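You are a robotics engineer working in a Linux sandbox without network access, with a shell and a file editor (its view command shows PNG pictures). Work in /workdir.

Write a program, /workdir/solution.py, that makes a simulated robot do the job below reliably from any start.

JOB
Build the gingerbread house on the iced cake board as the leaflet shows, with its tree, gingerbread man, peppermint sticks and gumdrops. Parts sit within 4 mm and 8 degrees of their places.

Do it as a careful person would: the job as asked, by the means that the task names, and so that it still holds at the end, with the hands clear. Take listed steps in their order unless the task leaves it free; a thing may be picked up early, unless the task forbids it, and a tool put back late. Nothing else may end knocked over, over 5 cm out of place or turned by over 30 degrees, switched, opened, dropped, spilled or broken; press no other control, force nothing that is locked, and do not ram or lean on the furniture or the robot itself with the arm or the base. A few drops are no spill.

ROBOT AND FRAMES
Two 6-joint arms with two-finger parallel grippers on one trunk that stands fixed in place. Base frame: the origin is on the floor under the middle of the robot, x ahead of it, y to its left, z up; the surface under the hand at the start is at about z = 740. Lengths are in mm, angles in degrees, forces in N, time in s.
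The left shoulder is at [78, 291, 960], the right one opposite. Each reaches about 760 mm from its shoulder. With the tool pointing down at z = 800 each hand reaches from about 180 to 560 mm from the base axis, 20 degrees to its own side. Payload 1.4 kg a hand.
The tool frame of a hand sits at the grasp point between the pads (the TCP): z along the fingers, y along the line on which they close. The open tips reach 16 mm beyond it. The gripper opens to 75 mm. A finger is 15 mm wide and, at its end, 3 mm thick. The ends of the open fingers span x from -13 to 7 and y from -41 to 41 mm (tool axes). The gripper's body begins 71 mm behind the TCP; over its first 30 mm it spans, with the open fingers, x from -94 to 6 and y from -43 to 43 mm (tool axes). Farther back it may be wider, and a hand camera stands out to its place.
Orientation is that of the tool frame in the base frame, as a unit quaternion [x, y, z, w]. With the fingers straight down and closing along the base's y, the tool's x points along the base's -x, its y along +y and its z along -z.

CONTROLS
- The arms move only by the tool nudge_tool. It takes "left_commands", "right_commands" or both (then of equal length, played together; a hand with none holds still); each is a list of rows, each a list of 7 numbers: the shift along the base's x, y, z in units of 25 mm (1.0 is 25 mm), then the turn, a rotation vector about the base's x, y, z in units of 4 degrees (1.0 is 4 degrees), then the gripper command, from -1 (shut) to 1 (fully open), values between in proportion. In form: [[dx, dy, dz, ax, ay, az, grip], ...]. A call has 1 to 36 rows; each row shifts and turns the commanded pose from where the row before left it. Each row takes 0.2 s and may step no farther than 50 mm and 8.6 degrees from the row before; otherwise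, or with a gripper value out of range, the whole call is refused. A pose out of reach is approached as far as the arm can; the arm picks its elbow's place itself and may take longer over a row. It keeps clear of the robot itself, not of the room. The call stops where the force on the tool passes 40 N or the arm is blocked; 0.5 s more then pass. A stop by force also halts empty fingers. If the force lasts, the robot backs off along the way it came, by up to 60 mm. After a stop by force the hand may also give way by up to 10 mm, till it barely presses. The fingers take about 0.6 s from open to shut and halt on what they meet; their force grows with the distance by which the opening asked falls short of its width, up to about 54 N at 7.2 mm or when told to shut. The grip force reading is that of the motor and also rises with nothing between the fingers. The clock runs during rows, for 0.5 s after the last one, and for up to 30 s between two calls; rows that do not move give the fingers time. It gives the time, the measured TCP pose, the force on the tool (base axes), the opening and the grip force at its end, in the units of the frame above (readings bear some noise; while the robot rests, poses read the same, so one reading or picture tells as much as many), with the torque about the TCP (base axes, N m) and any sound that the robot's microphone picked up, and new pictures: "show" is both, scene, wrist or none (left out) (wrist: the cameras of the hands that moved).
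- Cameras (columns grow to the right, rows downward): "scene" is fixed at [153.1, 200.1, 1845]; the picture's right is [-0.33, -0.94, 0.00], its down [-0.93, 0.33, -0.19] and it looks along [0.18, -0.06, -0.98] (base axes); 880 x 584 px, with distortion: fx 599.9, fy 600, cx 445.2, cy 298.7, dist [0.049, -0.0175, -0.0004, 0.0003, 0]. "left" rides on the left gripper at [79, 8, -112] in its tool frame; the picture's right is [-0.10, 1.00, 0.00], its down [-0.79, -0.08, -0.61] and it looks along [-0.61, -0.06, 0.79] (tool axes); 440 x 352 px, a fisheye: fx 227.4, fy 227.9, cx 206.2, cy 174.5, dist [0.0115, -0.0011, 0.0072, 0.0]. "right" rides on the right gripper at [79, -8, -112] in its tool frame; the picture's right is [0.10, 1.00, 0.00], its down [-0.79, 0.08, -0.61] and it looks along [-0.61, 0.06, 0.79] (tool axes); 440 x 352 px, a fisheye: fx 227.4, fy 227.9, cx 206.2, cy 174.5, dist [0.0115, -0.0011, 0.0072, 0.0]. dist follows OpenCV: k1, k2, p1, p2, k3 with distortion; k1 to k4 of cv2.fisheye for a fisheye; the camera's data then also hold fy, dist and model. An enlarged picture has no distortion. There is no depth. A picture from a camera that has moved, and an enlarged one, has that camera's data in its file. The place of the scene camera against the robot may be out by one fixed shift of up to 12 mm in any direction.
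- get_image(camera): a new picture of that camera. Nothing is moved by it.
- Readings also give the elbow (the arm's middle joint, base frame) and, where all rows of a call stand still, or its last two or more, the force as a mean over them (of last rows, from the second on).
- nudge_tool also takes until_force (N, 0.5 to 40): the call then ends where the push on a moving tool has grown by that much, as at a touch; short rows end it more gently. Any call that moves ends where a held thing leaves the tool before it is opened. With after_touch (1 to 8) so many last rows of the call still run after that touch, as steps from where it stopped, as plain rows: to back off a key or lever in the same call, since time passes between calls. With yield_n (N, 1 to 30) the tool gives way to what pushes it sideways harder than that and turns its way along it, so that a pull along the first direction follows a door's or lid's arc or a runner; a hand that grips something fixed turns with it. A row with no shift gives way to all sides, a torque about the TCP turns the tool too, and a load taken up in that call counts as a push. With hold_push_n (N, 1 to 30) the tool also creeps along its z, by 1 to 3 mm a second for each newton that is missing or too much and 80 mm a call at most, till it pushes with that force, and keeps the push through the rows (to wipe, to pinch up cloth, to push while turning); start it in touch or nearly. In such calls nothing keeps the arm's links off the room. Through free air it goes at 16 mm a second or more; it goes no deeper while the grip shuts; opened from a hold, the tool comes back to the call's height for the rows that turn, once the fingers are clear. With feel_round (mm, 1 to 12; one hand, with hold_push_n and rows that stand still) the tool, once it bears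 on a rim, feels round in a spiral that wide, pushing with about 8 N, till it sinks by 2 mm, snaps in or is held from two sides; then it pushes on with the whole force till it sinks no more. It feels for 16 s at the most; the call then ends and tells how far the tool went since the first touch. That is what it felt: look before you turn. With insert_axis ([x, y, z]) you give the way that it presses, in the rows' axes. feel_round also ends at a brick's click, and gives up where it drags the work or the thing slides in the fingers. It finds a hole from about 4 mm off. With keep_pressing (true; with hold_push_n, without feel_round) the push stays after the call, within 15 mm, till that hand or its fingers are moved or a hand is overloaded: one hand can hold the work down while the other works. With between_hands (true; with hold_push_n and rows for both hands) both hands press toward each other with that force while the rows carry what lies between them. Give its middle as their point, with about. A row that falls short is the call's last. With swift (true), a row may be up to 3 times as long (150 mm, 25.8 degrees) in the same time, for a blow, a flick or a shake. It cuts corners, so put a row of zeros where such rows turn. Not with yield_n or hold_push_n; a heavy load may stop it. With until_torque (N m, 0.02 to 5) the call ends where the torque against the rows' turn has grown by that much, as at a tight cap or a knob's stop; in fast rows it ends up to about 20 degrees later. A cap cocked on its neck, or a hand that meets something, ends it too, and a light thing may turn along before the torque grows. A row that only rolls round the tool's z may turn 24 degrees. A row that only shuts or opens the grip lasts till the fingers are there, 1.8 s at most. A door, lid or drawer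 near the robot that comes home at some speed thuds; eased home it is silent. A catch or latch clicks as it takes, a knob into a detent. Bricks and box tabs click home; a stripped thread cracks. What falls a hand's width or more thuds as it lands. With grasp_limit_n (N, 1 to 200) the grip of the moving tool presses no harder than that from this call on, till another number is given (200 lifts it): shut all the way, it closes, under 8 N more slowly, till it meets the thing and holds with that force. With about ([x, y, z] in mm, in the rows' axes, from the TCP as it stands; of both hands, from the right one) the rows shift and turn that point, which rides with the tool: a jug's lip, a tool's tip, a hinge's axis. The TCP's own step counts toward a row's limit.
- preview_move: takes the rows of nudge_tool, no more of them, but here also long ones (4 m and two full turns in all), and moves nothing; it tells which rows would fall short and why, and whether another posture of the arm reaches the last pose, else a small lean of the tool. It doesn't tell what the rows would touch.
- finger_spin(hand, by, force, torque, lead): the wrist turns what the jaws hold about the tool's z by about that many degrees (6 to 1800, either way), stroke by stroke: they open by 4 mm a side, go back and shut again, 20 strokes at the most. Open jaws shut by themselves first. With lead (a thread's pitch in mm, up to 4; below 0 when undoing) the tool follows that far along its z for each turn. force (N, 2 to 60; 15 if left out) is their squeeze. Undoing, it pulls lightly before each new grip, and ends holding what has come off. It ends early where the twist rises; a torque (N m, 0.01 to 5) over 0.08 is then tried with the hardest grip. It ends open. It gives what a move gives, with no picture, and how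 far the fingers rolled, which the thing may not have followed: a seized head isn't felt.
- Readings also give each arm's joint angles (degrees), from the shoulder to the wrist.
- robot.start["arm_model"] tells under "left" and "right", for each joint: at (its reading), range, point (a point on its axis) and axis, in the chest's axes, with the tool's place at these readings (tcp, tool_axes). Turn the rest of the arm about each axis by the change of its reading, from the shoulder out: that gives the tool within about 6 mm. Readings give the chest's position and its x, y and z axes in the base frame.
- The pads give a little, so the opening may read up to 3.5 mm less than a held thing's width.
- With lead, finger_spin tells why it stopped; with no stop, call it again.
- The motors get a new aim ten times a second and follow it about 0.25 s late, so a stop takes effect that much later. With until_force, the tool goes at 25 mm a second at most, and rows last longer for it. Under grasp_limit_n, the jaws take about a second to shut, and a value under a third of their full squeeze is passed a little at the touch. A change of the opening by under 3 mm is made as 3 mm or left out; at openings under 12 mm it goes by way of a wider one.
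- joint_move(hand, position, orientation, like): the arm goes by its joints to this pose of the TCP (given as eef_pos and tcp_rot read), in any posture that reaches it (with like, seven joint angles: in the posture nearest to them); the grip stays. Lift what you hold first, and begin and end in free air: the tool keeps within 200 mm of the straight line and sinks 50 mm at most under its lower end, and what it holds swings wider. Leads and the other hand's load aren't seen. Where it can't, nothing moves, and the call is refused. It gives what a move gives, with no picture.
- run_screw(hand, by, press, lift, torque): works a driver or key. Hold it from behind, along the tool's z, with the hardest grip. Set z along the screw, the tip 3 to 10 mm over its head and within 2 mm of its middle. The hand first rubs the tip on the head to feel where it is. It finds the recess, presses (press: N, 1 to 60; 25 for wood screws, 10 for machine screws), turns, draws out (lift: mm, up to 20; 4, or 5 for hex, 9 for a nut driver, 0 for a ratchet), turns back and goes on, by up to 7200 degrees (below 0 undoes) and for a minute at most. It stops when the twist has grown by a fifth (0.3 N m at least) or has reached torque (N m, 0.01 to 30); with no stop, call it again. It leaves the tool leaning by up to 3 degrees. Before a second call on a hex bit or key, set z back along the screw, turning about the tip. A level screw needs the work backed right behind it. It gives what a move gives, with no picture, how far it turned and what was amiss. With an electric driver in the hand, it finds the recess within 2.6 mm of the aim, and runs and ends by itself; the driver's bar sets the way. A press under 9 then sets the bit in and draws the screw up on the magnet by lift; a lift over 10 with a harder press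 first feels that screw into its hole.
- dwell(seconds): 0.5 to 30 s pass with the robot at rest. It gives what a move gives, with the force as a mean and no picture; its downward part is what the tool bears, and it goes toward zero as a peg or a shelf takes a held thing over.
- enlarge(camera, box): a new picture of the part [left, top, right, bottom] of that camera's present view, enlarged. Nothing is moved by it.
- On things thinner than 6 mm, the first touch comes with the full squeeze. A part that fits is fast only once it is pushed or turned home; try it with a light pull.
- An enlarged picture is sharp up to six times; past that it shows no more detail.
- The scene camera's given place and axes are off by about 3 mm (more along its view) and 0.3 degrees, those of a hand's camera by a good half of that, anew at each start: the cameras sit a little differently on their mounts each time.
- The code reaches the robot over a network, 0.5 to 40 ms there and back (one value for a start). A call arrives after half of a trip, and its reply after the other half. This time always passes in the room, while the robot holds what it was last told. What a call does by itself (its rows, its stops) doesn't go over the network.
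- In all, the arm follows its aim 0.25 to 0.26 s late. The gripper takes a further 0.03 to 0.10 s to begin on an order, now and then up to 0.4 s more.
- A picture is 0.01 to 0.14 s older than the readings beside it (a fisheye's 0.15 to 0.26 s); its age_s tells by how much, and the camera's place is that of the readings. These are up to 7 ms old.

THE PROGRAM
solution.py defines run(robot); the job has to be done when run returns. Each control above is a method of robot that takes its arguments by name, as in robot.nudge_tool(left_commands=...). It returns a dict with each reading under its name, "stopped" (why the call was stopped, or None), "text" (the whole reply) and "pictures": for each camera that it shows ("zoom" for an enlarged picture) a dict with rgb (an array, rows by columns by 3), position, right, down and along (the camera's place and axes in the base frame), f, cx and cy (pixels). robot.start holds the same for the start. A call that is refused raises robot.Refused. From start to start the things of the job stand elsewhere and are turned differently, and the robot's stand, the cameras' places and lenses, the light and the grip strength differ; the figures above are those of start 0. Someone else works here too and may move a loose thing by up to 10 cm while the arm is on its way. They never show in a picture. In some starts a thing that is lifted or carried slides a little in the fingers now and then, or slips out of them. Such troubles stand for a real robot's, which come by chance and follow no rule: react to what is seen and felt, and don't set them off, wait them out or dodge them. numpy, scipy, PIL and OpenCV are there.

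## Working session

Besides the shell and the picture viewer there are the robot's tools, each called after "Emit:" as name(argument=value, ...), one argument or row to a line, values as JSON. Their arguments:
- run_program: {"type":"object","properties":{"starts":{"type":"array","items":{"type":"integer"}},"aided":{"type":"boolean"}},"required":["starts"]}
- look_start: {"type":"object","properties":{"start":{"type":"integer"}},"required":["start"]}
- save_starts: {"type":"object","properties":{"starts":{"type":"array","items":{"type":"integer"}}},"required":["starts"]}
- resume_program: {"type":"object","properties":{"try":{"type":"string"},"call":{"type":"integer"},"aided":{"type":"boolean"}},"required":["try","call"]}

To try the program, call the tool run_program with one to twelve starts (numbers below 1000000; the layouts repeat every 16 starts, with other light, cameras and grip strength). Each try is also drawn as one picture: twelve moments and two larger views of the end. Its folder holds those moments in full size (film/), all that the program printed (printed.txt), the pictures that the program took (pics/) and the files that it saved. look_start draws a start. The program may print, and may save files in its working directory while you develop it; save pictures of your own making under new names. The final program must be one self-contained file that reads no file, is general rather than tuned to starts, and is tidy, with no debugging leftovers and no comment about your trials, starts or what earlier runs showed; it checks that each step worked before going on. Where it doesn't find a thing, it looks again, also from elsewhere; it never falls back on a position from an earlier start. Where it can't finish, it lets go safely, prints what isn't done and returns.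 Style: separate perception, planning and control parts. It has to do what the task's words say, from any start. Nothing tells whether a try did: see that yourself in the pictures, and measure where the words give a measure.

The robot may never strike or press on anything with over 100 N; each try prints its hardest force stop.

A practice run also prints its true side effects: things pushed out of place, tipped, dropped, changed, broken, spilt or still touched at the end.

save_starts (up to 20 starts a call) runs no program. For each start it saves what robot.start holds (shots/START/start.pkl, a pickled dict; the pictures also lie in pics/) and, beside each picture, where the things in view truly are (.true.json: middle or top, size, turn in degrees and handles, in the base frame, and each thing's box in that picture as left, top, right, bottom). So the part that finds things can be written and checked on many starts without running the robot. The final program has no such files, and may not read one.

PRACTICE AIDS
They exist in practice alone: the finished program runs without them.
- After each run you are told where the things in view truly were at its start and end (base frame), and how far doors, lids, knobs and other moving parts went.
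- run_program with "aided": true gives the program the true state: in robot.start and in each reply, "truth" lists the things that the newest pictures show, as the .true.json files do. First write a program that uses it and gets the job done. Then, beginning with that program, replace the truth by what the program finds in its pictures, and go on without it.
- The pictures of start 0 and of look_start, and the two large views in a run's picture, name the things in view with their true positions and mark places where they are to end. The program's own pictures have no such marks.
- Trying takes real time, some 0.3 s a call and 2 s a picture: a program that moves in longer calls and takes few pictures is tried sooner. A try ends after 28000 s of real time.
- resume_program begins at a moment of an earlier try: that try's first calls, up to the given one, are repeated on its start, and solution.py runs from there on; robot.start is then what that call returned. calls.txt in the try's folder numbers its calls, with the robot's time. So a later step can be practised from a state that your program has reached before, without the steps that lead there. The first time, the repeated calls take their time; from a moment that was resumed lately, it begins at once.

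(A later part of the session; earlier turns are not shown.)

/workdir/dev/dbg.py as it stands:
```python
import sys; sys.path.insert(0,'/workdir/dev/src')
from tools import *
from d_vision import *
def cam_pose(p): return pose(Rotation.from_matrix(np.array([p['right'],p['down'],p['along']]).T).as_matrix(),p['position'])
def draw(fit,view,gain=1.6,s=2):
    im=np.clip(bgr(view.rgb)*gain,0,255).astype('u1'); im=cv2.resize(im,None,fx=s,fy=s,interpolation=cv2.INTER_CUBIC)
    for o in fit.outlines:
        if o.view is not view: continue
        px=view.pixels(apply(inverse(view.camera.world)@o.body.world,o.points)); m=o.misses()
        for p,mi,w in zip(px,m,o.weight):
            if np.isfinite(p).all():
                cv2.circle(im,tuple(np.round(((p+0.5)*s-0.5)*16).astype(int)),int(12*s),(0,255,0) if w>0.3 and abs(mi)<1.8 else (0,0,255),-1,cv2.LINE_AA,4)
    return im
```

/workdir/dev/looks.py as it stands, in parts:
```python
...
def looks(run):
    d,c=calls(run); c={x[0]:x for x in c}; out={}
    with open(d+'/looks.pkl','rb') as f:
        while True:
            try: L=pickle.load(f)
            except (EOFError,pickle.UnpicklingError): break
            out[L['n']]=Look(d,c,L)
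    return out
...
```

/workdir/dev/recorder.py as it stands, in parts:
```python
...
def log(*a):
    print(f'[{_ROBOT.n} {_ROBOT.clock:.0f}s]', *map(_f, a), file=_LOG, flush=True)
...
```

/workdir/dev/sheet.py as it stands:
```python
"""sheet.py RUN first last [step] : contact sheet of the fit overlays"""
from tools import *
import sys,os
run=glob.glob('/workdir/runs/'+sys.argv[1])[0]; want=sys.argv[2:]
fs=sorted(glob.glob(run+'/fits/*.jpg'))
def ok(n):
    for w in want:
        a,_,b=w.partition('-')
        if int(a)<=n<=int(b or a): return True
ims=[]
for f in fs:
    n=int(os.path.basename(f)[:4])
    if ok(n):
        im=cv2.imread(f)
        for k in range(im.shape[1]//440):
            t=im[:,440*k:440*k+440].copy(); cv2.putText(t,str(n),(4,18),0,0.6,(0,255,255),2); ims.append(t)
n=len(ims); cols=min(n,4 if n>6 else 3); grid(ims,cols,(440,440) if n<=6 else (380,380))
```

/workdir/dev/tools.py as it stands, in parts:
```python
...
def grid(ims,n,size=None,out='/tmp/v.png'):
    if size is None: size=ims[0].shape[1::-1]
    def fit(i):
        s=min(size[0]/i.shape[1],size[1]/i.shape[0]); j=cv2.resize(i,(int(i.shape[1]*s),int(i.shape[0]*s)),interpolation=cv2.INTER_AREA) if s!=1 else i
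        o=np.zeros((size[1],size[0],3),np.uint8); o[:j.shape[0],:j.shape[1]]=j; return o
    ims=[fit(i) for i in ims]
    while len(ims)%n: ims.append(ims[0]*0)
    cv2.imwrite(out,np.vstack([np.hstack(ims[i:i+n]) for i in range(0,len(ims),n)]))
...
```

```bash
cd /workdir/dev; cat > lg.sh <<'EOF'
#!/bin/bash
# lg.sh RUN first last [all]: the log between two calls
pat='board \(\(|  look|bases'; [ -n "$4" ] && pat='^$'
awk -v a=$2 -v b=$3 '{n=substr($1,2)+0; if (substr($1,1,1)!="[") n=last; last=n} n>=a && n<=b' /workdir/runs/$1/log.txt | grep -vE "$pat" | sed -E 's/^\[([0-9]+) [0-9]+s\] +/\1 /; s/-0\.0/0/g; s/\.0([] ,)])/\1/g; s/\.00//g' | cut -c1-${W:-170}
EOF
chmod +x lg.sh; ./lg.sh 019_start32 79 225
```

```text
79 board right (446,0.99) (8.78,0.30)
79 hand-eye [-0.1 -0.9 -6.6] miss 1.16 [1.6 0.7 -1.1 -2.2 2.2 -0.9]
79 mount (68,0.49) 6.09 0.20
79 seek wide rack ((0.93,439,254,-94),(0.27,437,256,86))
79 seek narrow rack ((0.94,458,433,-96),(0.24,458,434,84))
79 seek roof ((0.99,366,-426,21))
79 seek roof ((0.98,406,-204,2))
79 seek chimney ((0.86,495,-449,155),(0.54,491,-450,-110))
79 seek stick holder ((0.83,488,-218,90))
79 seek red gumdrop ((1,301,-184,0))
79 seek green gumdrop ((1,480,-301,0))
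79 seek yellow gumdrop ((1,545,-289,0))
80 STATE 80 cpu 50.07
80 PLAN wall left 1.40 0 [0.4 0 -0.9 -3 0 57.3]
86 hover 10 [0.1 -0.1 -0.3] [-0.1 0.2 -0.1]
88 down [-0.1 -0.3 -0.6]
89 gripped 4 17.60
90 lifted 4 17.10
91 in hand (71,0.70) [1.7 0.1 0.4 0 -0.2 -0.7]
99 hover 12 [1.2 0.5 11.6 0.3 -0.5 -0.3] [1.2 0.8] TRUE ([0.1 -0.7 11],0,0)
102 hover 12 [-1.4 0.6 12.1 -0.1 0.2 0.3] [1.4 1] TRUE ([-2 0 11],1,1)
105 hover 12 [0.3 0.6 14 0.1 -0.2 0.1] [0.3 0.7] TRUE ([-0.1 1.3 13],0,0)
108 down -2 [-0.2 -0.5 -0.2 0 -0.3 0.3] lag [-2.8 0.7 2.1] TRUE ([-0.7 -1.8 0],0,0)
112 SET wall [0 -1.7 -0.3 -0.5 -0.3 0] TRUE ([-0.7 -1.8 0],0,0)
113 STATE 113 cpu 60.33
113 PLAN wall left 0.20 0 [0.1 0 -1 -0.6 0 49]
119 hover 18 [2.2 -1 -0.4] [-0.3 -0.2 0]
121 hover 18 [-0.6 -0.6 0.6] [0.3 0 -0.3]
123 down [-0.9 0.8 -0.1]
124 gripped 5.10 17.10
125 lifted 5 17.50
126 in hand (79,0.90) [-0.3 0.1 -0.3 -0.1 0.2 -0.1]
134 hover 12 [-0.4 1.3 14.6 -0.1 0 0.1] [0.4 1.4] TRUE ([-0.5 1.3 14],0,0)
137 hover 12 [-0.7 -1.5 11.2 -0.4 0.2 -0.1] [0.7 1.6] TRUE ([-1.2 -1.8 11],0,0)
140 hover 12 [-0.4 0.5 12.1 0 -0.2 -0.2] [0.4 0.7] TRUE ([-0.4 0.3 11],0,1)
143 down -2 [-0.2 -0.8 0.4 0.2 0 0] lag [-1.4 0.2 2.6] TRUE ([-0.3 -0.7 0],0,1)
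147 SET wall [-0.3 -1.1 0 -0.5 0 -0.2] TRUE ([-0.3 -0.7 0],0,0)
148 STATE 148 cpu 69.22
148 PLAN door left 4.10 0 [0 0.6 -0.8 0 -4 34.7]
154 hover 10 [1.1 -0.6 -1.9] [0.4 0.1 -0.3]
156 hover 10 [-0.5 -0.3 0] [0 -0.1 0.2]
158 down [-1.3 -0.1 0]
159 gripped 29.40 7.70
160 lifted 29.40 7.90
161 in hand (56,0.81) [-0.1 -0.7 0.8 0.4 -0.2 -0.1]
168 hover 12 [-1.8 -1.5 9.9 0 0.3 -0.4] [1.9 1.6] TRUE ([-1 -2.6 10],0,0)
171 hover 12 [0.9 1.5 13.4 0.3 0.1 0.1] [0.9 1.5] TRUE ([0.8 -0.4 14],0,1)
174 hover 12 [0.9 0.7 13.7 0.2 0.1 0.2] [0.9 0.8] TRUE ([0.9 -1.4 13],0,1)
177 down -2 [0.3 0 -0.4 0.4 0.2 0.3] lag [1 1.2 1.5] TRUE ([-0.1 -1.5 0],0,1)
181 SET door [0.5 0.1 -0.2 0.6 0.1 -0.1] TRUE ([0.9 -1.4 0],1,0)
182 STATE 182 cpu 80.57
182 PLAN window gable left 1.30 0 [0.4 0 -0.9 -3 0 90.3]
188 hover 10 [0.7 -0.3 1.1] [0.1 -0.1 -0.3]
190 down [-0.2 0.3 -1.7]
191 gripped 4 14.80
192 lifted 4 15.20
193 in hand (77,0.65) [0.1 0 0 -0.4 0.5 -0.3]
201 hover 65.50 [-0.8 1 64.8 -0.1 0.6 -0.2] [0.8 1.2] TRUE ([-1 1.4 64.5],1,0)
204 hover 65.50 [0.6 -0.4 66.2 0 0 -0.3] [0.6 0.7] TRUE ([0.2 -0.5 65.5],1,1)
207 down 55 [-1.2 -0.9 55.7 -0.2 -0.1 0.2] lag [-0.9 0.4 0.9] TRUE ([-1.8 -0.7 54.5],1,1)
210 down 34 [0.4 -2.3 39.2 -0.7 -0.5 0.4] lag [0.3 0 4.6] TRUE ([-0.7 -1.6 38.5],1,1)
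210 JAM
216 hover 65.50 [1.5 0.5 68 -0.4 -0.1 0] [1.5 0.6] TRUE ([1.1 0.7 67.5],1,1)
219 hover 65.50 [-1.2 -0.4 66.5 0.1 -0.1 0] [1.2 0.4] TRUE ([-0.8 -0.6 66.5],1,1)
222 hover 65.50 [-0.6 -0.7 66.9 -0.2 -0.1 -0.3] [0.6 1] TRUE ([-0.8 -0.6 66.5],1,1)
225 hover 65.50 [-1.3 1.5 63.6 0.2 0.2 0] [1.3 1.5] TRUE ([-1 1.4 62.5],1,1)
```

```bash
cd /workdir/dev; ./lg.sh 019_start32 226 330 | grep -v hover; ./py tr.py 019_start32 wall,window 204 330 | awk 'NR%2==0' | cut -c1-200 | head -30; grep hand-eye ../runs/019*/log.txt | cut -c9-120
```

```text
231 down 55 [1.4 -0.4 60.9 -0.3 -0.5 0.3] lag [0.5 0.3 4.4] TRUE ([1.2 -0.3 60.5],1,1)
231 JAM
243 down 55 [-0.1 -0.1 55.4 0.1 -0.2 0.2] lag [0.2 0.9 -0.2] TRUE ([0.2 -0.5 54.5],2,1)
246 down 34 [2 -0.6 35.8 -0.7 -0.5 0.8] lag [1.5 0.7 1.9] TRUE ([2.2 -0.2 35.5],2,1)
249 down 23 [1.1 1.2 27.6 -0.1 -0.2 0.9] lag [-0.4 0.2 4.4] TRUE ([1 1.6 27.5],2,1)
249 JAM
264 down 55 [0.5 -0.7 58.2 -0.2 -0.5 0.1] lag [0.5 0.7 2.2] TRUE ([0.2 -0.5 57.5],2,1)
267 down 34 [2.2 -1.1 37.9 -0.4 -0.7 0.1] lag [0.8 0.4 3.6] TRUE ([1.2 -0.3 37.5],2,1)
267 JAM
282 down 55 [1.3 -1.1 55.4 -0.3 -0.5 0.1] lag [0.3 -0.6 0] TRUE ([1.2 -0.3 55.5],2,1)
285 down 34 [1.8 -0.8 37.4 -0.1 -0.7 0.3] lag [0.8 0.2 3.2] TRUE ([1.2 -0.3 37.5],2,1)
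288 down 23 [1 0.5 27.1 -0.2 -0.6 1] lag [-0.1 0.4 3.6] TRUE ([1.1 0.7 27.5],3,2)
288 JAM
303 down 55 [-0.2 -0.3 55 0.1 -0.2 0.4] lag [-0.3 -0.7 0] TRUE ([-0.8 -0.6 54.5],2,1)
306 down 34 [1.6 -1.5 40.1 -0.1 -0.5 0.4] lag [0.3 -0.6 4.8] TRUE ([0.3 -1.5 39.5],2,1)
306 JAM
318 down 55 [1.1 -0.8 53.2 -0.4 0 0.4] lag [1.5 -0.4 -1.4] TRUE ([0.2 -0.5 52.5],1,1)
321 down 34 [0.1 0.7 33.5 -0.1 0 1] lag [-0.5 1.2 -0.6] TRUE ([-1 1.4 32.5],2,1)
324 down 23 [4.5 0.7 30.3 -0.4 0 2.1] lag [4.8 0 5.1] TRUE ([4.1 1 28.5],2,2)
324 JAM
Traceback (most recent call last):
  File "solution.py", line 1967, in run
    try: _run(_ROBOT)
         ~~~~^^^^^^^^
  File "solution.py", line 1844, in run
    steps.remove(build(scene, steps))
                 ~~~~~^^^^^^^^^^^^^^
  File "solution.py", line 1960, in build
    checkpoint(scene); return _build(scene, steps)
                              ~~~~~~^^^^^^^^^^^^^^
  File "solution.py", line 1834, in build
    Setting(scene, transfer).carry_out()
    ~~~~~~~~~~~~~~~~~~~~~~~~~~~~~~~~~~^^
  File "solution.py", line 1808, in carry_out
    raise Trouble(f"the {self.part.name} does not go into its place")
<run_path>.Trouble: the window gable does not go into its place
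205 nudge wall [-0.3 -0.7  0. ] yaw 0 tilt 0 | wall [-0.7 -1.8  0. ] yaw 0 tilt 0 | window gable [ 1.8  0.7 54.5] yaw 1 tilt 1
211 nudge wall [-0.4  0.3  0. ] yaw 1 tilt 2 | wall [-0.7 14.3 -4. ] yaw 0 tilt 32 | window gable [-1.5  2.3 65.5] yaw 1 tilt 2
214 nudge wall [-0.3 -0.7  0. ] yaw 1 tilt 0 | wall [-0.7 14.3 -4. ] yaw 0 tilt 32 | window gable [-1.1 -0.7 67.5] yaw 1 tilt 1
223 nudge wall [-0.3 -0.7  0. ] yaw 1 tilt 0 | wall [-0.7 14.3 -4. ] yaw 0 tilt 32 | window gable [ 1.  -1.4 62.5] yaw 1 tilt 1
229 nudge wall [-0.3 -0.7  0. ] yaw 1 tilt 0 | wall [-0.7 14.3 -4. ] yaw 0 tilt 32 | window gable [-1.2  0.3 60.5] yaw 1 tilt 1
235 nudge wall [-0.3 -0.7  0. ] yaw 1 tilt 0 | wall [-0.7 14.3 -4. ] yaw 0 tilt 32 | window gable [-0.1 -0.5 65.5] yaw 1 tilt 1
238 nudge wall [-0.3 -0.7  0. ] yaw 1 tilt 0 | wall [-0.7 14.3 -4. ] yaw 0 tilt 32 | window gable [-0.2  0.5 64.5] yaw 2 tilt 1
241 nudge wall [-0.3 -0.7  0. ] yaw 1 tilt 0 | wall [-0.7 14.3 -4. ] yaw 0 tilt 32 | window gable [-0.2  0.5 54.5] yaw 2 tilt 1
247 nudge wall [-0.4  0.3  0. ] yaw 1 tilt 2 | wall [-1.1 17.3 -4. ] yaw 0 tilt 40 | window gable [-1.  -1.6 27.5] yaw 2 tilt 1
251 enlar wall [ 0.7 -0.6  0. ] yaw 1 tilt 1 | wall [-0.9 16.3 -4. ] yaw 0 tilt 37 | window gable [-2.2  0.2 67.5] yaw 3 tilt 1
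253 nudge wall [ 0.7 -0.6  0. ] yaw 1 tilt 0 | wall [-0.7 14.3 -4. ] yaw 0 tilt 32 | window gable [ 1.3 -3.4 64.5] yaw 1 tilt 1
256 nudge wall [ 0.7 -0.6  0. ] yaw 1 tilt 0 | wall [-0.7 14.3 -4. ] yaw 0 tilt 32 | window gable [-0.3  1.5 66.5] yaw 1 tilt 1
262 nudge wall [ 0.7 -0.6  0. ] yaw 1 tilt 0 | wall [-0.7 14.3 -4. ] yaw 0 tilt 32 | window gable [-0.2  0.5 57.5] yaw 2 tilt 1
268 nudge wall [-0.7 14.3 -4. ] yaw 0 tilt 32 | wall [0.6 0.4 0. ] yaw 0 tilt 1 | window gable [-5.5  2.8 72.5] yaw 2 tilt 2
271 nudge wall [-0.7 14.3 -4. ] yaw 0 tilt 32 | wall [0.6 0.4 0. ] yaw 0 tilt 0 | window gable [-1.  -1.6 66.5] yaw 2 tilt 1
277 nudge wall [-0.7 14.3 -4. ] yaw 0 tilt 32 | wall [0.6 0.4 0. ] yaw 0 tilt 0 | window gable [-0.2  0.5 67.5] yaw 2 tilt 1
283 nudge wall [-0.7 14.3 -4. ] yaw 0 tilt 32 | wall [0.6 0.4 0. ] yaw 0 tilt 0 | window gable [-1.2  0.3 37.5] yaw 2 tilt 1
288 enlar wall [-1.1 17.3 -4. ] yaw 0 tilt 41 | wall [0.4 1.4 0. ] yaw 0 tilt 2 | window gable [-1.1 -0.7 27.5] yaw 3 tilt 2
291 enlar wall [ -1.2  26.3 -23. ] yaw 0 tilt 100 | wall [0.2 3.4 0. ] yaw 0 tilt 7 | window gable [-3.2  0.1 66.5] yaw 3 tilt 2
295 nudge wall [ -1.2  26.3 -23. ] yaw 0 tilt 100 | wall [0.2 3.4 0. ] yaw 0 tilt 7 | window gable [-2.2  0.2 65.5] yaw 1 tilt 1
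300 enlar wall [ -1.2  26.3 -23. ] yaw 0 tilt 100 | wall [0.2 3.4 0. ] yaw 0 tilt 7 | window gable [-1.2  0.3 65.5] yaw 1 tilt 1
304 nudge wall [ -1.2  26.3 -23. ] yaw 0 tilt 100 | wall [0.2 3.4 0. ] yaw 0 tilt 7 | window gable [-0.3  1.5 39.5] yaw 2 tilt 1
310 nudge wall [ -1.2  26.3 -23. ] yaw 0 tilt 100 | wall [ 0.3 10.4 -1. ] yaw 0 tilt 22 | window gable [ 1.  -1.4 64.5] yaw 1 tilt 2
316 nudge wall [ -1.2  26.3 -23. ] yaw 0 tilt 100 | wall [ 0.3 10.4 -1. ] yaw 0 tilt 22 | window gable [-0.2  0.5 52.5] yaw 1 tilt 1
322 nudge wall [ -1.2  26.3 -23. ] yaw 0 tilt 100 | wall [-0.  13.4 -2. ] yaw 0 tilt 28 | window gable [-4.1 -1.  28.5] yaw 2 tilt 2
326 enlar wall [ -1.2  26.3 -23. ] yaw 0 tilt 100 | wall [ 0.3 10.4 -1. ] yaw 0 tilt 23 | window gable [-7.4  1.6 66.5] yaw 3 tilt 0
019_start32/log.txt:[62 97s] hand-eye [-0.1 0.6 -0.6] miss 1.01 [-0.0 0.3 -0.0 0.2 -1.0 2.1]
019_start32/log.txt:[79 141s] hand-eye [-0.1 -0.9 -6.6] miss 1.16 [1.6 0.7 -1.1 -2.2 2.2 -0.9]
019_start33/log.txt:[61 92s] hand-eye [-0.9 0.8 -1.3] miss 1.68 [-0.0 0.3 0.6 1.9 -0.0 -0.6]
019_start33/log.txt:[78 134s] hand-eye [-2.1 1.2 -1.5] miss 1.40 [1.8 0.8 -1.0 -1.9 1.8 0.4]
019_start34/log.txt:[61 93s] hand-eye [-0.3 -1.1 0.8] miss 0.91 [-0.0 0.5 -0.6 -2.2 0.7 -1.2]
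019_start34/log.txt:[78 136s] hand-eye [-2.2 -1.6 -3.6] miss 0.97 [-3.0 0.8 -0.2 2.2 -2.0 -1.2]
019_start35/log.txt:[61 92s] hand-eye [-0.9 2.2 0.2] miss 1.18 [0.0 0.5 0.2 3.0 -0.8 0.9]
019_start35/log.txt:[79 138s] hand-eye [-0.8 -0.1 1.5] miss 1.17 [0.9 0.1 0.0 -1.2 -0.4 -0.4]
019_start36/log.txt:[61 93s] hand-eye [0.4 -0.4 0.0] miss 1.20 [0.0 0.6 0.3 1.7 -3.1 -0.3]
019_start36/log.txt:[78 138s] hand-eye [-1.0 0.3 0.0] miss 1.23 [-1.8 0.5 0.4 3.2 -0.9 -0.5]
019_start41/log.txt:[61 92s] hand-eye [2.0 -0.5 -2.1] miss 1.16 [-0.0 0.4 -0.9 -3.1 -0.8 -6.5]
019_start41/log.txt:[78 134s] hand-eye [-0.0 1.7 -0.7] miss 1.55 [-1.2 0.7 -0.6 -1.0 -0.5 -2.8]
019_start42/log.txt:[61 89s] hand-eye [1.0 -1.0 -2.1] miss 1.03 [0.0 0.3 0.1 0.7 -3.1 -0.4]
019_start42/log.txt:[78 131s] hand-eye [-0.1 1.5 0.3] miss 1.16 [0.2 1.4 -1.3 0.7 0.2 -4.4]
019_start45/log.txt:[61 91s] hand-eye [0.1 1.9 -0.9] miss 1.12 [0.0 0.2 0.1 -1.3 0.0 -1.6]
019_start45/log.txt:[78 133s] hand-eye [1.2 0.7 -1.3] miss 1.27 [-2.0 0.3 0.6 0.3 -2.3 1.2]
```

```bash
cd /workdir/dev; ./py tr.py 019_start32 wall,window 200 213 | cut -c1-200; ./py sheet.py 019_start32 204-213
```

```text
200 enlar wall [-0.3 -0.7  0. ] yaw 0 tilt 0 | wall [-0.7 -1.8  0. ] yaw 0 tilt 0 | window gable [ 1.  -1.4 64.5] yaw 1 tilt 0
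202 nudge wall [-0.3 -0.7  0. ] yaw 0 tilt 0 | wall [-0.7 -1.8  0. ] yaw 0 tilt 0 | window gable [-0.2  0.5 65.5] yaw 1 tilt 1
205 nudge wall [-0.3 -0.7  0. ] yaw 0 tilt 0 | wall [-0.7 -1.8  0. ] yaw 0 tilt 0 | window gable [ 1.8  0.7 54.5] yaw 1 tilt 1
208 nudge wall [-0.4  0.3  0. ] yaw 0 tilt 2 | wall [-0.7 -1.8  0. ] yaw 0 tilt 1 | window gable [ 0.7  1.6 38.5] yaw 1 tilt 1
211 nudge wall [-0.4  0.3  0. ] yaw 1 tilt 2 | wall [-0.7 14.3 -4. ] yaw 0 tilt 32 | window gable [-1.5  2.3 65.5] yaw 1 tilt 2
213 enlar wall [-0.4  0.3  0. ] yaw 1 tilt 1 | wall [-0.7 14.3 -4. ] yaw 0 tilt 32 | window gable [-1.5  2.3 65.5] yaw 1 tilt 2
```

View /tmp/v.png

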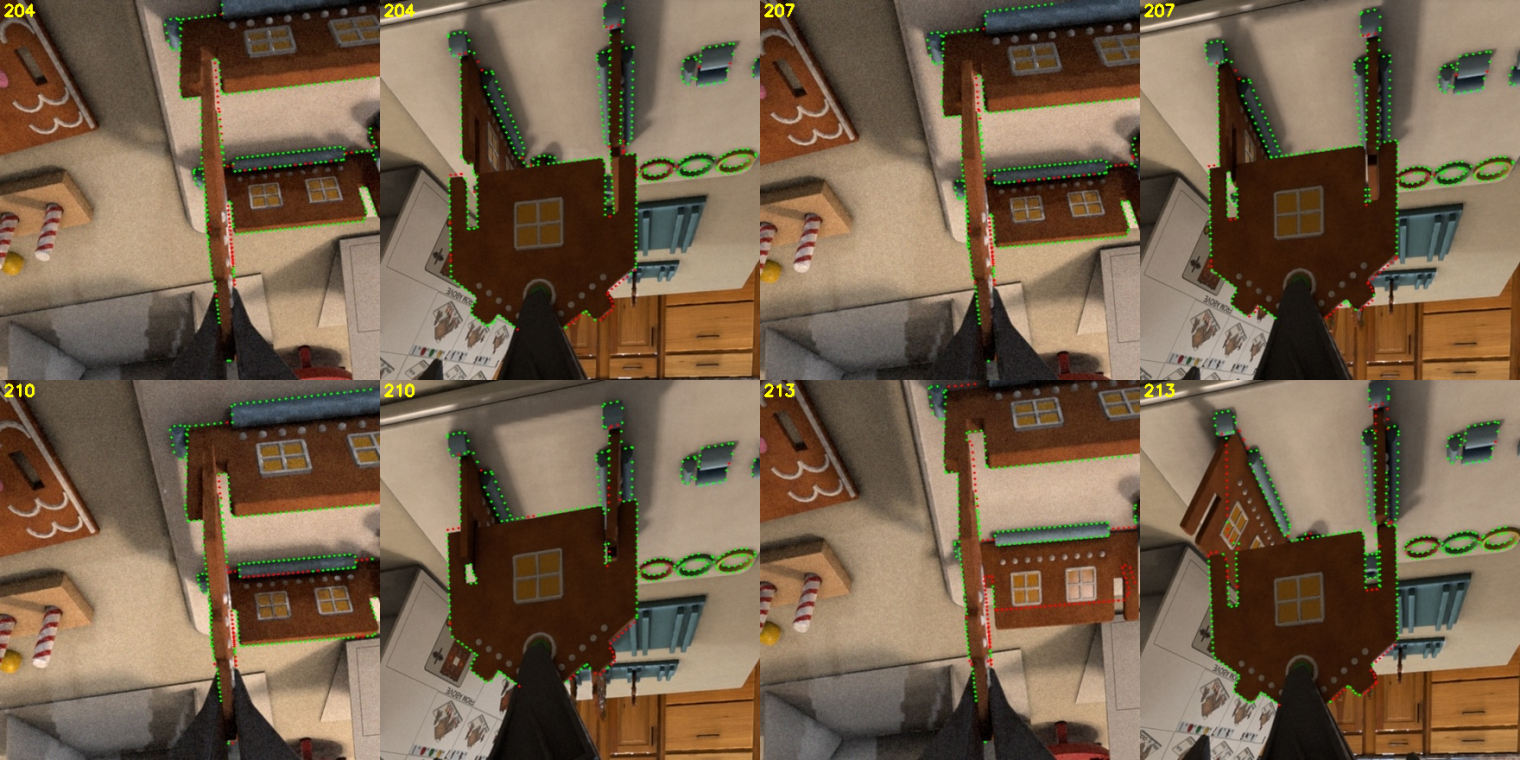

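```bash
cd /workdir/dev; for s in 41 45 33 34 35 36 42; do echo == $s; awk '/PLAN/{on=($0~/gable/)} on' ../runs/019_start$s/log.txt | grep -E "PLAN|down [0-9-]|SET|JAM|INTERR" | sed -E 's/^\[([0-9]+) [0-9]+s\] +/\1 /; s/-0\.0/0/g; s/\.0([] ,)])/\1/g; s/\.00//g' | cut -c1-120 | head -16; done
```

```text
== 41
171 PLAN window gable left 0.20 0 [0.1 0 -1 -0.6 0 91]
195 down 55 [0.3 -1.5 55.1 0.1 0 0.3] lag [0.5 -0.4 0.1] TRUE ([1 -1.9 53.5],0,1)
198 down 34 [-0.4 -1 34 0 0 0.5] lag [-0.1 -1.2 0.5] TRUE ([1 -1.9 33.5],0,1)
201 down 23 [0 -1.4 22.5 0 0 0.7] lag [-0.2 -1.4 0.1] TRUE ([1 -1.9 22.5],0,1)
204 down -2 [-0.9 -0.7 -0.5 0 0 0.8] lag [-0.6 -1 1.6] TRUE ([0 -1 0.5],0,1)
208 SET window gable [-1.1 -0.9 -1.5 -0.5 1 0.8] TRUE ([0 -1 -0.5],0,0)
209 PLAN doorway gable left 0.50 0 [0.3 0 -1 -1.8 0 88.8]
232 down 55 [-1.5 0.1 54.1 0 -0.2 0.4] lag [-1 -0.3 -1.3] TRUE ([-1 -0.7 55.5],1,1)
235 down 34 [-0.3 -1.7 39.5 -0.5 -0.2 0.7] lag [0.2 -1 4] TRUE ([0.1 -2.7 40.5],1,1)
235 JAM
247 down 55 [1.1 -1.2 58 -0.2 -0.3 0.3] lag [0.8 -1 2.7] TRUE ([1.1 -1.6 59.5],1,1)
250 down 34 [0.9 -1.3 37.7 -0.4 -0.2 0.2] lag [0.6 -1.4 3.5] TRUE ([1.1 -1.6 39.5],1,1)
253 down 23 [1.9 -1.7 27.9 -0.7 -1.1 0.7] lag [1.1 -1.6 3.7] TRUE ([1.1 -1.6 28.5],1,1)
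253 JAM
271 down 55 [-0.5 -0.8 54.8 -0.3 -0.2 0.3] lag [0.4 -0.5 -1.2] TRUE ([0 -0.7 54.5],1,1)
274 down 34 [1.1 -3 39.7 -0.9 -0.4 0.6] lag [2.1 -1.2 4.1] TRUE ([1.1 -2.6 39.5],1,1)
== 45
165 PLAN window gable left 0.20 0 [0.1 0 -1 -0.6 0 91]
186 down 55 [-0.9 0.9 53.3 0.5 -0.2 0] lag [-0.7 0.4 -1.2] TRUE ([-0.8 0.2 51.5],1,1)
189 down 34 [0.4 1.7 34.5 0.2 -0.3 0.3] lag [-0.3 1.4 0.6] TRUE ([0.3 1.1 33.5],1,1)
192 down 23 [-1.5 2.4 27 0.4 -1.7 1.1] lag [-3 1.1 3.4] TRUE ([-0.5 2.2 25.5],2,3)
192 JAM
204 down 55 [0.6 0.3 54.7 0.2 -0.2 0.1] lag [0.5 0.2 0] TRUE ([3.2 -0.3 52.5],0,1)
207 down 34 [1.5 0.1 33.2 0.3 -0.2 0.2] lag [0.6 -0.5 -0.3] TRUE ([3.2 -0.3 32.5],1,1)
210 down 23 [6.1 -0.5 25.3 0.1 0.1 0.4] lag [5.1 -0.6 1.7] TRUE ([8.3 0 24.5],1,4)
213 down -2 [26 -1 3.6 0.4 -4.6 0.7] lag [16.4 1.1 4.6] TRUE ([16.2 -1.1 14.5],1,18)
216 down -7.58 [24.1 -1.4 -1.7 0.7 -6.3 0.7] lag [17.3 0.9 4.7] TRUE ([16.2 -1.1 14.5],1,18)
220 SET window gable [4.1 -1.6 -10 -0.1 -3 -0.2] TRUE ([18.3 -0.4 14.5],1,18)
221 PLAN doorway gable left 0.40 0 [0.3 0 -1 -1.8 0 88.8]
248 down 55 [-0.7 0.5 54.6 0 0.2 0.2] lag [-0.6 0 0.5] TRUE ([-0.3 -0.4 55.5],0,1)
251 down 34 [-1.2 0.6 35.9 -0.1 0.5 0.5] lag [0.2 -0.8 1.9] TRUE ([0.6 -1.5 37.5],0,1)
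254 down 23 [4.4 -1 24.8 -0.2 -0.7 0.6] lag [1.6 0.3 0.9] TRUE ([3.7 -0.9 25.5],1,2)
257 down -2 [16.2 -1.8 9.5 -0.2 -5.4 1.5] lag [9.8 -0.6 9.3] TRUE ([10.6 -1.9 15.5],1,4)
== 33
178 PLAN window gable left 0.50 0 [-0.3 0 -1 1.8 0 90.8]
206 down 55 [0.7 -0.2 53 -0.2 0.2 0.1] lag [-1 0.2 -1.1] TRUE ([1.6 -0.6 52.5],1,1)
209 down 34 [-0.6 0.9 36.6 -0.1 0.6 0] lag [0.3 -0.6 2.5] TRUE ([0.6 1.4 36.5],1,1)
212 down 23 [-0.1 0.2 25 -0.1 0.8 -0.2] lag [-0.8 -0.5 1.3] TRUE ([1.6 0.4 24.5],1,1)
215 down -2 [0.3 -0.4 -0.9 -0.3 0 0.1] lag [-0.2 0.2 2.2] TRUE ([0.6 0.4 -0.5],1,1)
219 SET window gable [-0.1 -0.3 -1.6 1.5 -0.4 1.2] TRUE ([0.6 -1.6 -0.5],1,0)
220 PLAN doorway gable left 0.20 0 [-0.1 0 -1 0.6 0 89]
248 down 55 [0.1 -0.4 53.1 -0.3 0.1 0.1] lag [0.3 0.3 -0.6] TRUE ([1.6 0.8 53.5],1,1)
251 down 34 [-1.1 0.6 35.5 -0.1 0.5 0.2] lag [0.4 -0.8 1.4] TRUE ([0.6 1.9 36.5],1,1)
254 down 23 [-0.6 0.2 23.6 -0.3 0.5 0.2] lag [-0.4 0 0.7] TRUE ([1.6 0.8 24.5],1,1)
257 down -2 [-1.2 0 -1.7 -0.3 0.3 0.3] lag [0.9 0.1 1] TRUE ([0.6 0.8 0.5],1,1)
261 SET doorway gable [-0.7 -0.2 -2.4 0.4 -0.6 0.6] TRUE ([0.6 -0.2 -0.5],1,0)
== 34
178 PLAN window gable left 0.80 3 [0.2 0 -1 -1.2 0 90.9]
207 down 55 [0 -0.4 54.2 0.1 0 -0.4] lag [0.2 -0.6 -0.6] TRUE ([0.5 -0.4 51.5],0,2)
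210 down 34 [-0.5 0 33 0 -0.2 0.3] lag [-0.4 -0.5 -0.8] TRUE ([-0.5 -0.3 31.5],0,2)
213 down 23 [-0.2 -0.6 21.5 0 -0.2 0.2] lag [-0.2 -0.3 -1.1] TRUE ([0.5 -0.4 19.5],0,2)
216 down -2 [-1.1 0.2 0.5 0.4 0 0.1] lag [-0.4 -0.1 2.4] TRUE ([-0.5 -0.3 -0.5],0,2)
220 SET window gable [-1.1 2.2 -2.4 1.4 0.6 0.1] TRUE ([-0.5 -0.3 -0.5],0,1)
221 PLAN doorway gable left 0.70 0 [0.3 0 -0.9 -2.4 0 88.6]
246 down 55 [-0.1 0.9 54.7 -0.1 0 0.2] lag [-0.2 0.2 -0.3] TRUE ([0.8 0.7 55.5],0,1)
249 down 34 [1.2 -2 39.9 -0.4 -0.7 0] lag [0.5 -1 4] TRUE ([1.6 -2.3 40.5],0,1)
249 JAM
264 down 55 [0.4 -0.9 57.5 -0.2 -0.2 0.2] lag [0 -0.5 1.9] TRUE ([1.7 -1.3 58.5],0,1)
267 down 34 [1.2 -2.1 38.2 -0.7 -0.4 0.2] lag [0.9 -1.3 3.5] TRUE ([1.6 -2.3 38.5],0,0)
267 JAM
276 down 55 [0.9 -0.8 59.2 0 -0.3 0] lag [0.3 0.8 2.1] TRUE ([1.7 -1.3 60.5],0,1)
276 JAM
294 down 55 [-1.6 1 51.9 0.1 0.2 0.1] lag [-0.9 0.5 -1.5] TRUE ([-0.2 0.8 52.5],0,1)
== 35
164 PLAN window gable left 0.10 0 [0 0 -1 0 0 91]
192 down 55 [-0.9 1.4 51 0.5 -0.2 0.1] lag [-0.6 1 -3.2] TRUE ([-0.1 -0.4 50.5],0,0)
195 down 34 [0.7 0.1 33.8 0.3 -0.7 0.2] lag [0 0.6 -0.5] TRUE ([0.9 -0.7 34.5],0,0)
198 down 23 [2.1 1.8 22.1 0.7 -1 0.7] lag [0.9 1.7 -0.5] TRUE ([2.5 0.9 23.5],0,0)
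201 down -2 [2.5 1.6 -2.1 -0.1 -0.2 0.8] lag [0.6 1.4 0.4] TRUE ([3.7 1.5 -0.5],0,0)
205 SET window gable [2.2 1.5 -1.7 0.3 0.2 1.1] TRUE ([3.4 0.5 -0.5],0,0)
206 PLAN doorway gable left 0.60 0 [0.3 0 -1 -1.8 0 88.8]
227 down 55 [-0.1 0.2 55.2 0.2 -0.2 0.2] lag [0 0.5 -0.3] TRUE ([-0.4 -0.1 55.5],0,0)
230 down 34 [0.1 -0.7 35.5 -0.1 0.7 0.5] lag [-0.2 -0.2 0.7] TRUE ([0.6 -0.4 35.5],0,0)
233 down 23 [1.1 1.3 21.8 0.4 -0.8 0.3] lag [0.4 0.3 -0.1] TRUE ([0.9 0.5 22.5],0,1)
236 down -2 [2.5 -0.9 4.1 0.1 -1.4 0.5] lag [0.9 0.5 4.7] TRUE ([1.5 -0.8 4.5],0,1)
239 down -8.11 [2.1 0.9 -1.1 0.2 -1.4 0.5] lag [1 1.7 6.3] TRUE ([2.2 1.1 -0.5],0,0)
243 SET doorway gable [1.6 1.1 -1.2 0.4 -0.5 0.5] TRUE ([1.2 1.5 -0.5],0,0)
== 36
169 PLAN window gable left 0.10 0 [0 0 -1 0 0 91]
195 down 55 [0.5 -1.3 55.5 -0.1 -0.1 0.1] lag [0.4 0.2 0.4] TRUE ([1.5 -3 54.5],0,1)
198 down 34 [0.8 -0.2 33.9 0 -0.1 0.4] lag [-0.2 -0.3 0.9] TRUE ([1.4 -2 33.5],0,1)
201 down 23 [0.8 0.2 23.4 0.1 0 0.5] lag [0.2 -0.6 1.1] TRUE ([1.4 -2 23.5],0,1)
204 down -2 [0.8 0.3 -1 0.2 -0.3 0.5] lag [0.1 0.3 1.2] TRUE ([1.4 -1 -0.5],0,1)
208 SET window gable [0.9 1.1 -1.9 -0.5 0.2 0.2] TRUE ([1.4 0 -0.5],0,0)
209 PLAN doorway gable left 0.10 0 [0 0 -1 0 0 89]
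234 down 55 [0.4 -0.7 54.1 0.1 -0.2 0.1] lag [1.2 -0.6 -0.8] TRUE ([-0.9 -2.7 55.5],-1,2)
237 down 34 [0.9 -0.7 34 0.1 -0.3 -0.1] lag [1.1 -0.5 0.2] TRUE ([0.1 -2.7 35.5],-1,2)
240 down 23 [1.7 -0.2 23.9 0.2 -0.8 -0.1] lag [0.9 -0.4 0.9] TRUE ([1.1 -1.6 25.5],-1,2)
243 down -2 [2.7 1.5 -1.8 0.6 -0.3 0] lag [1.6 0.6 0.5] TRUE ([2.1 -0.6 0.5],0,2)
247 SET doorway gable [2.6 2.3 -2.6 0.8 0.7 -0.2] TRUE ([2.1 0.4 -0.5],0,2)
== 42
165 PLAN window gable left 0.10 0 [0 0 -1 0 0 91]
178 INTERRUPTED right None (right hand out of reach, approached as far as the arm can: row 4 (row 4: the arm would meet 
```

```bash
cd /workdir/dev; cat tools.py | head -40; cat > /tmp/a.py <<'EOF'
from looks import *
ims=[]
for run,n in (('019_start32',210),('019_start41',235),('019_start34',249)):
    L=looks(run)[n]
    for v in L.views: ims.append(np.clip(v.rgb[...,::-1]*(170/np.percentile(v.rgb,80)),0,255).astype('u1'))
grid(ims,3,(600,600))
EOF
./py /tmp/a.py
```

```text
import numpy as np, cv2, pickle, glob, json
def bgr(p): return cv2.cvtColor(p['rgb'] if isinstance(p,dict) else p,cv2.COLOR_RGB2BGR)
def grid(ims,n,size=None,out='/tmp/v.png'):
    if size is None: size=ims[0].shape[1::-1]
    def fit(i):
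        s=min(size[0]/i.shape[1],size[1]/i.shape[0]); j=cv2.resize(i,(int(i.shape[1]*s),int(i.shape[0]*s)),interpolation=cv2.INTER_AREA) if s!=1 else i
        o=np.zeros((size[1],size[0],3),np.uint8); o[:j.shape[0],:j.shape[1]]=j; return o
    ims=[fit(i) for i in ims]
    while len(ims)%n: ims.append(ims[0]*0)
    cv2.imwrite(out,np.vstack([np.hstack(ims[i:i+n]) for i in range(0,len(ims),n)]))
def rectify(z,O,U,V,ur,vr,s=4,gain=1.5,gridstep=10):
    us=np.arange(ur[0],ur[1],1/s); vs=np.arange(vr[1],vr[0],-1/s)
    P=np.array(O)+us[None,:,None]*np.array(U)+vs[:,None,None]*np.array(V)-z['position']
    x=P@z['right']/(P@z['along'])*z['f']+z['cx']; y=P@z['down']/(P@z['along'])*z['f']+z['cy']
    im=cv2.remap(bgr(z),x.astype('f4'),y.astype('f4'),cv2.INTER_CUBIC)
    im=np.clip(im*gain,0,255).astype('u1'); g=im.copy()
    if gridstep:
      for u in range(int(np.ceil(ur[0]/gridstep))*gridstep,int(ur[1]),gridstep):
        c=int(round((u-ur[0])*s)); cv2.line(g,(c,0),(c,g.shape[0]),(255,255,0) if u%50 else (0,0,255),1)
        if u%20==0 or s>5: cv2.putText(im,str(u),(c-8,10),0,0.38,(255,255,255),1); cv2.putText(g,str(u),(c-8,10),0,0.38,(255,255,255),1)
      for v in range(int(np.ceil(vr[0]/gridstep))*gridstep,int(vr[1]),gridstep):
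        c=int(round((vr[1]-v)*s)); cv2.line(g,(0,c),(g.shape[1],c),(255,255,0) if v%50 else (0,0,255),1)
        if v%20==0 or s>5: cv2.putText(im,str(v),(0,c+4),0,0.38,(255,255,255),1); cv2.putText(g,str(v),(0,c+4),0,0.38,(255,255,255),1)
    return cv2.addWeighted(im,0.7,g,0.3,0)
```

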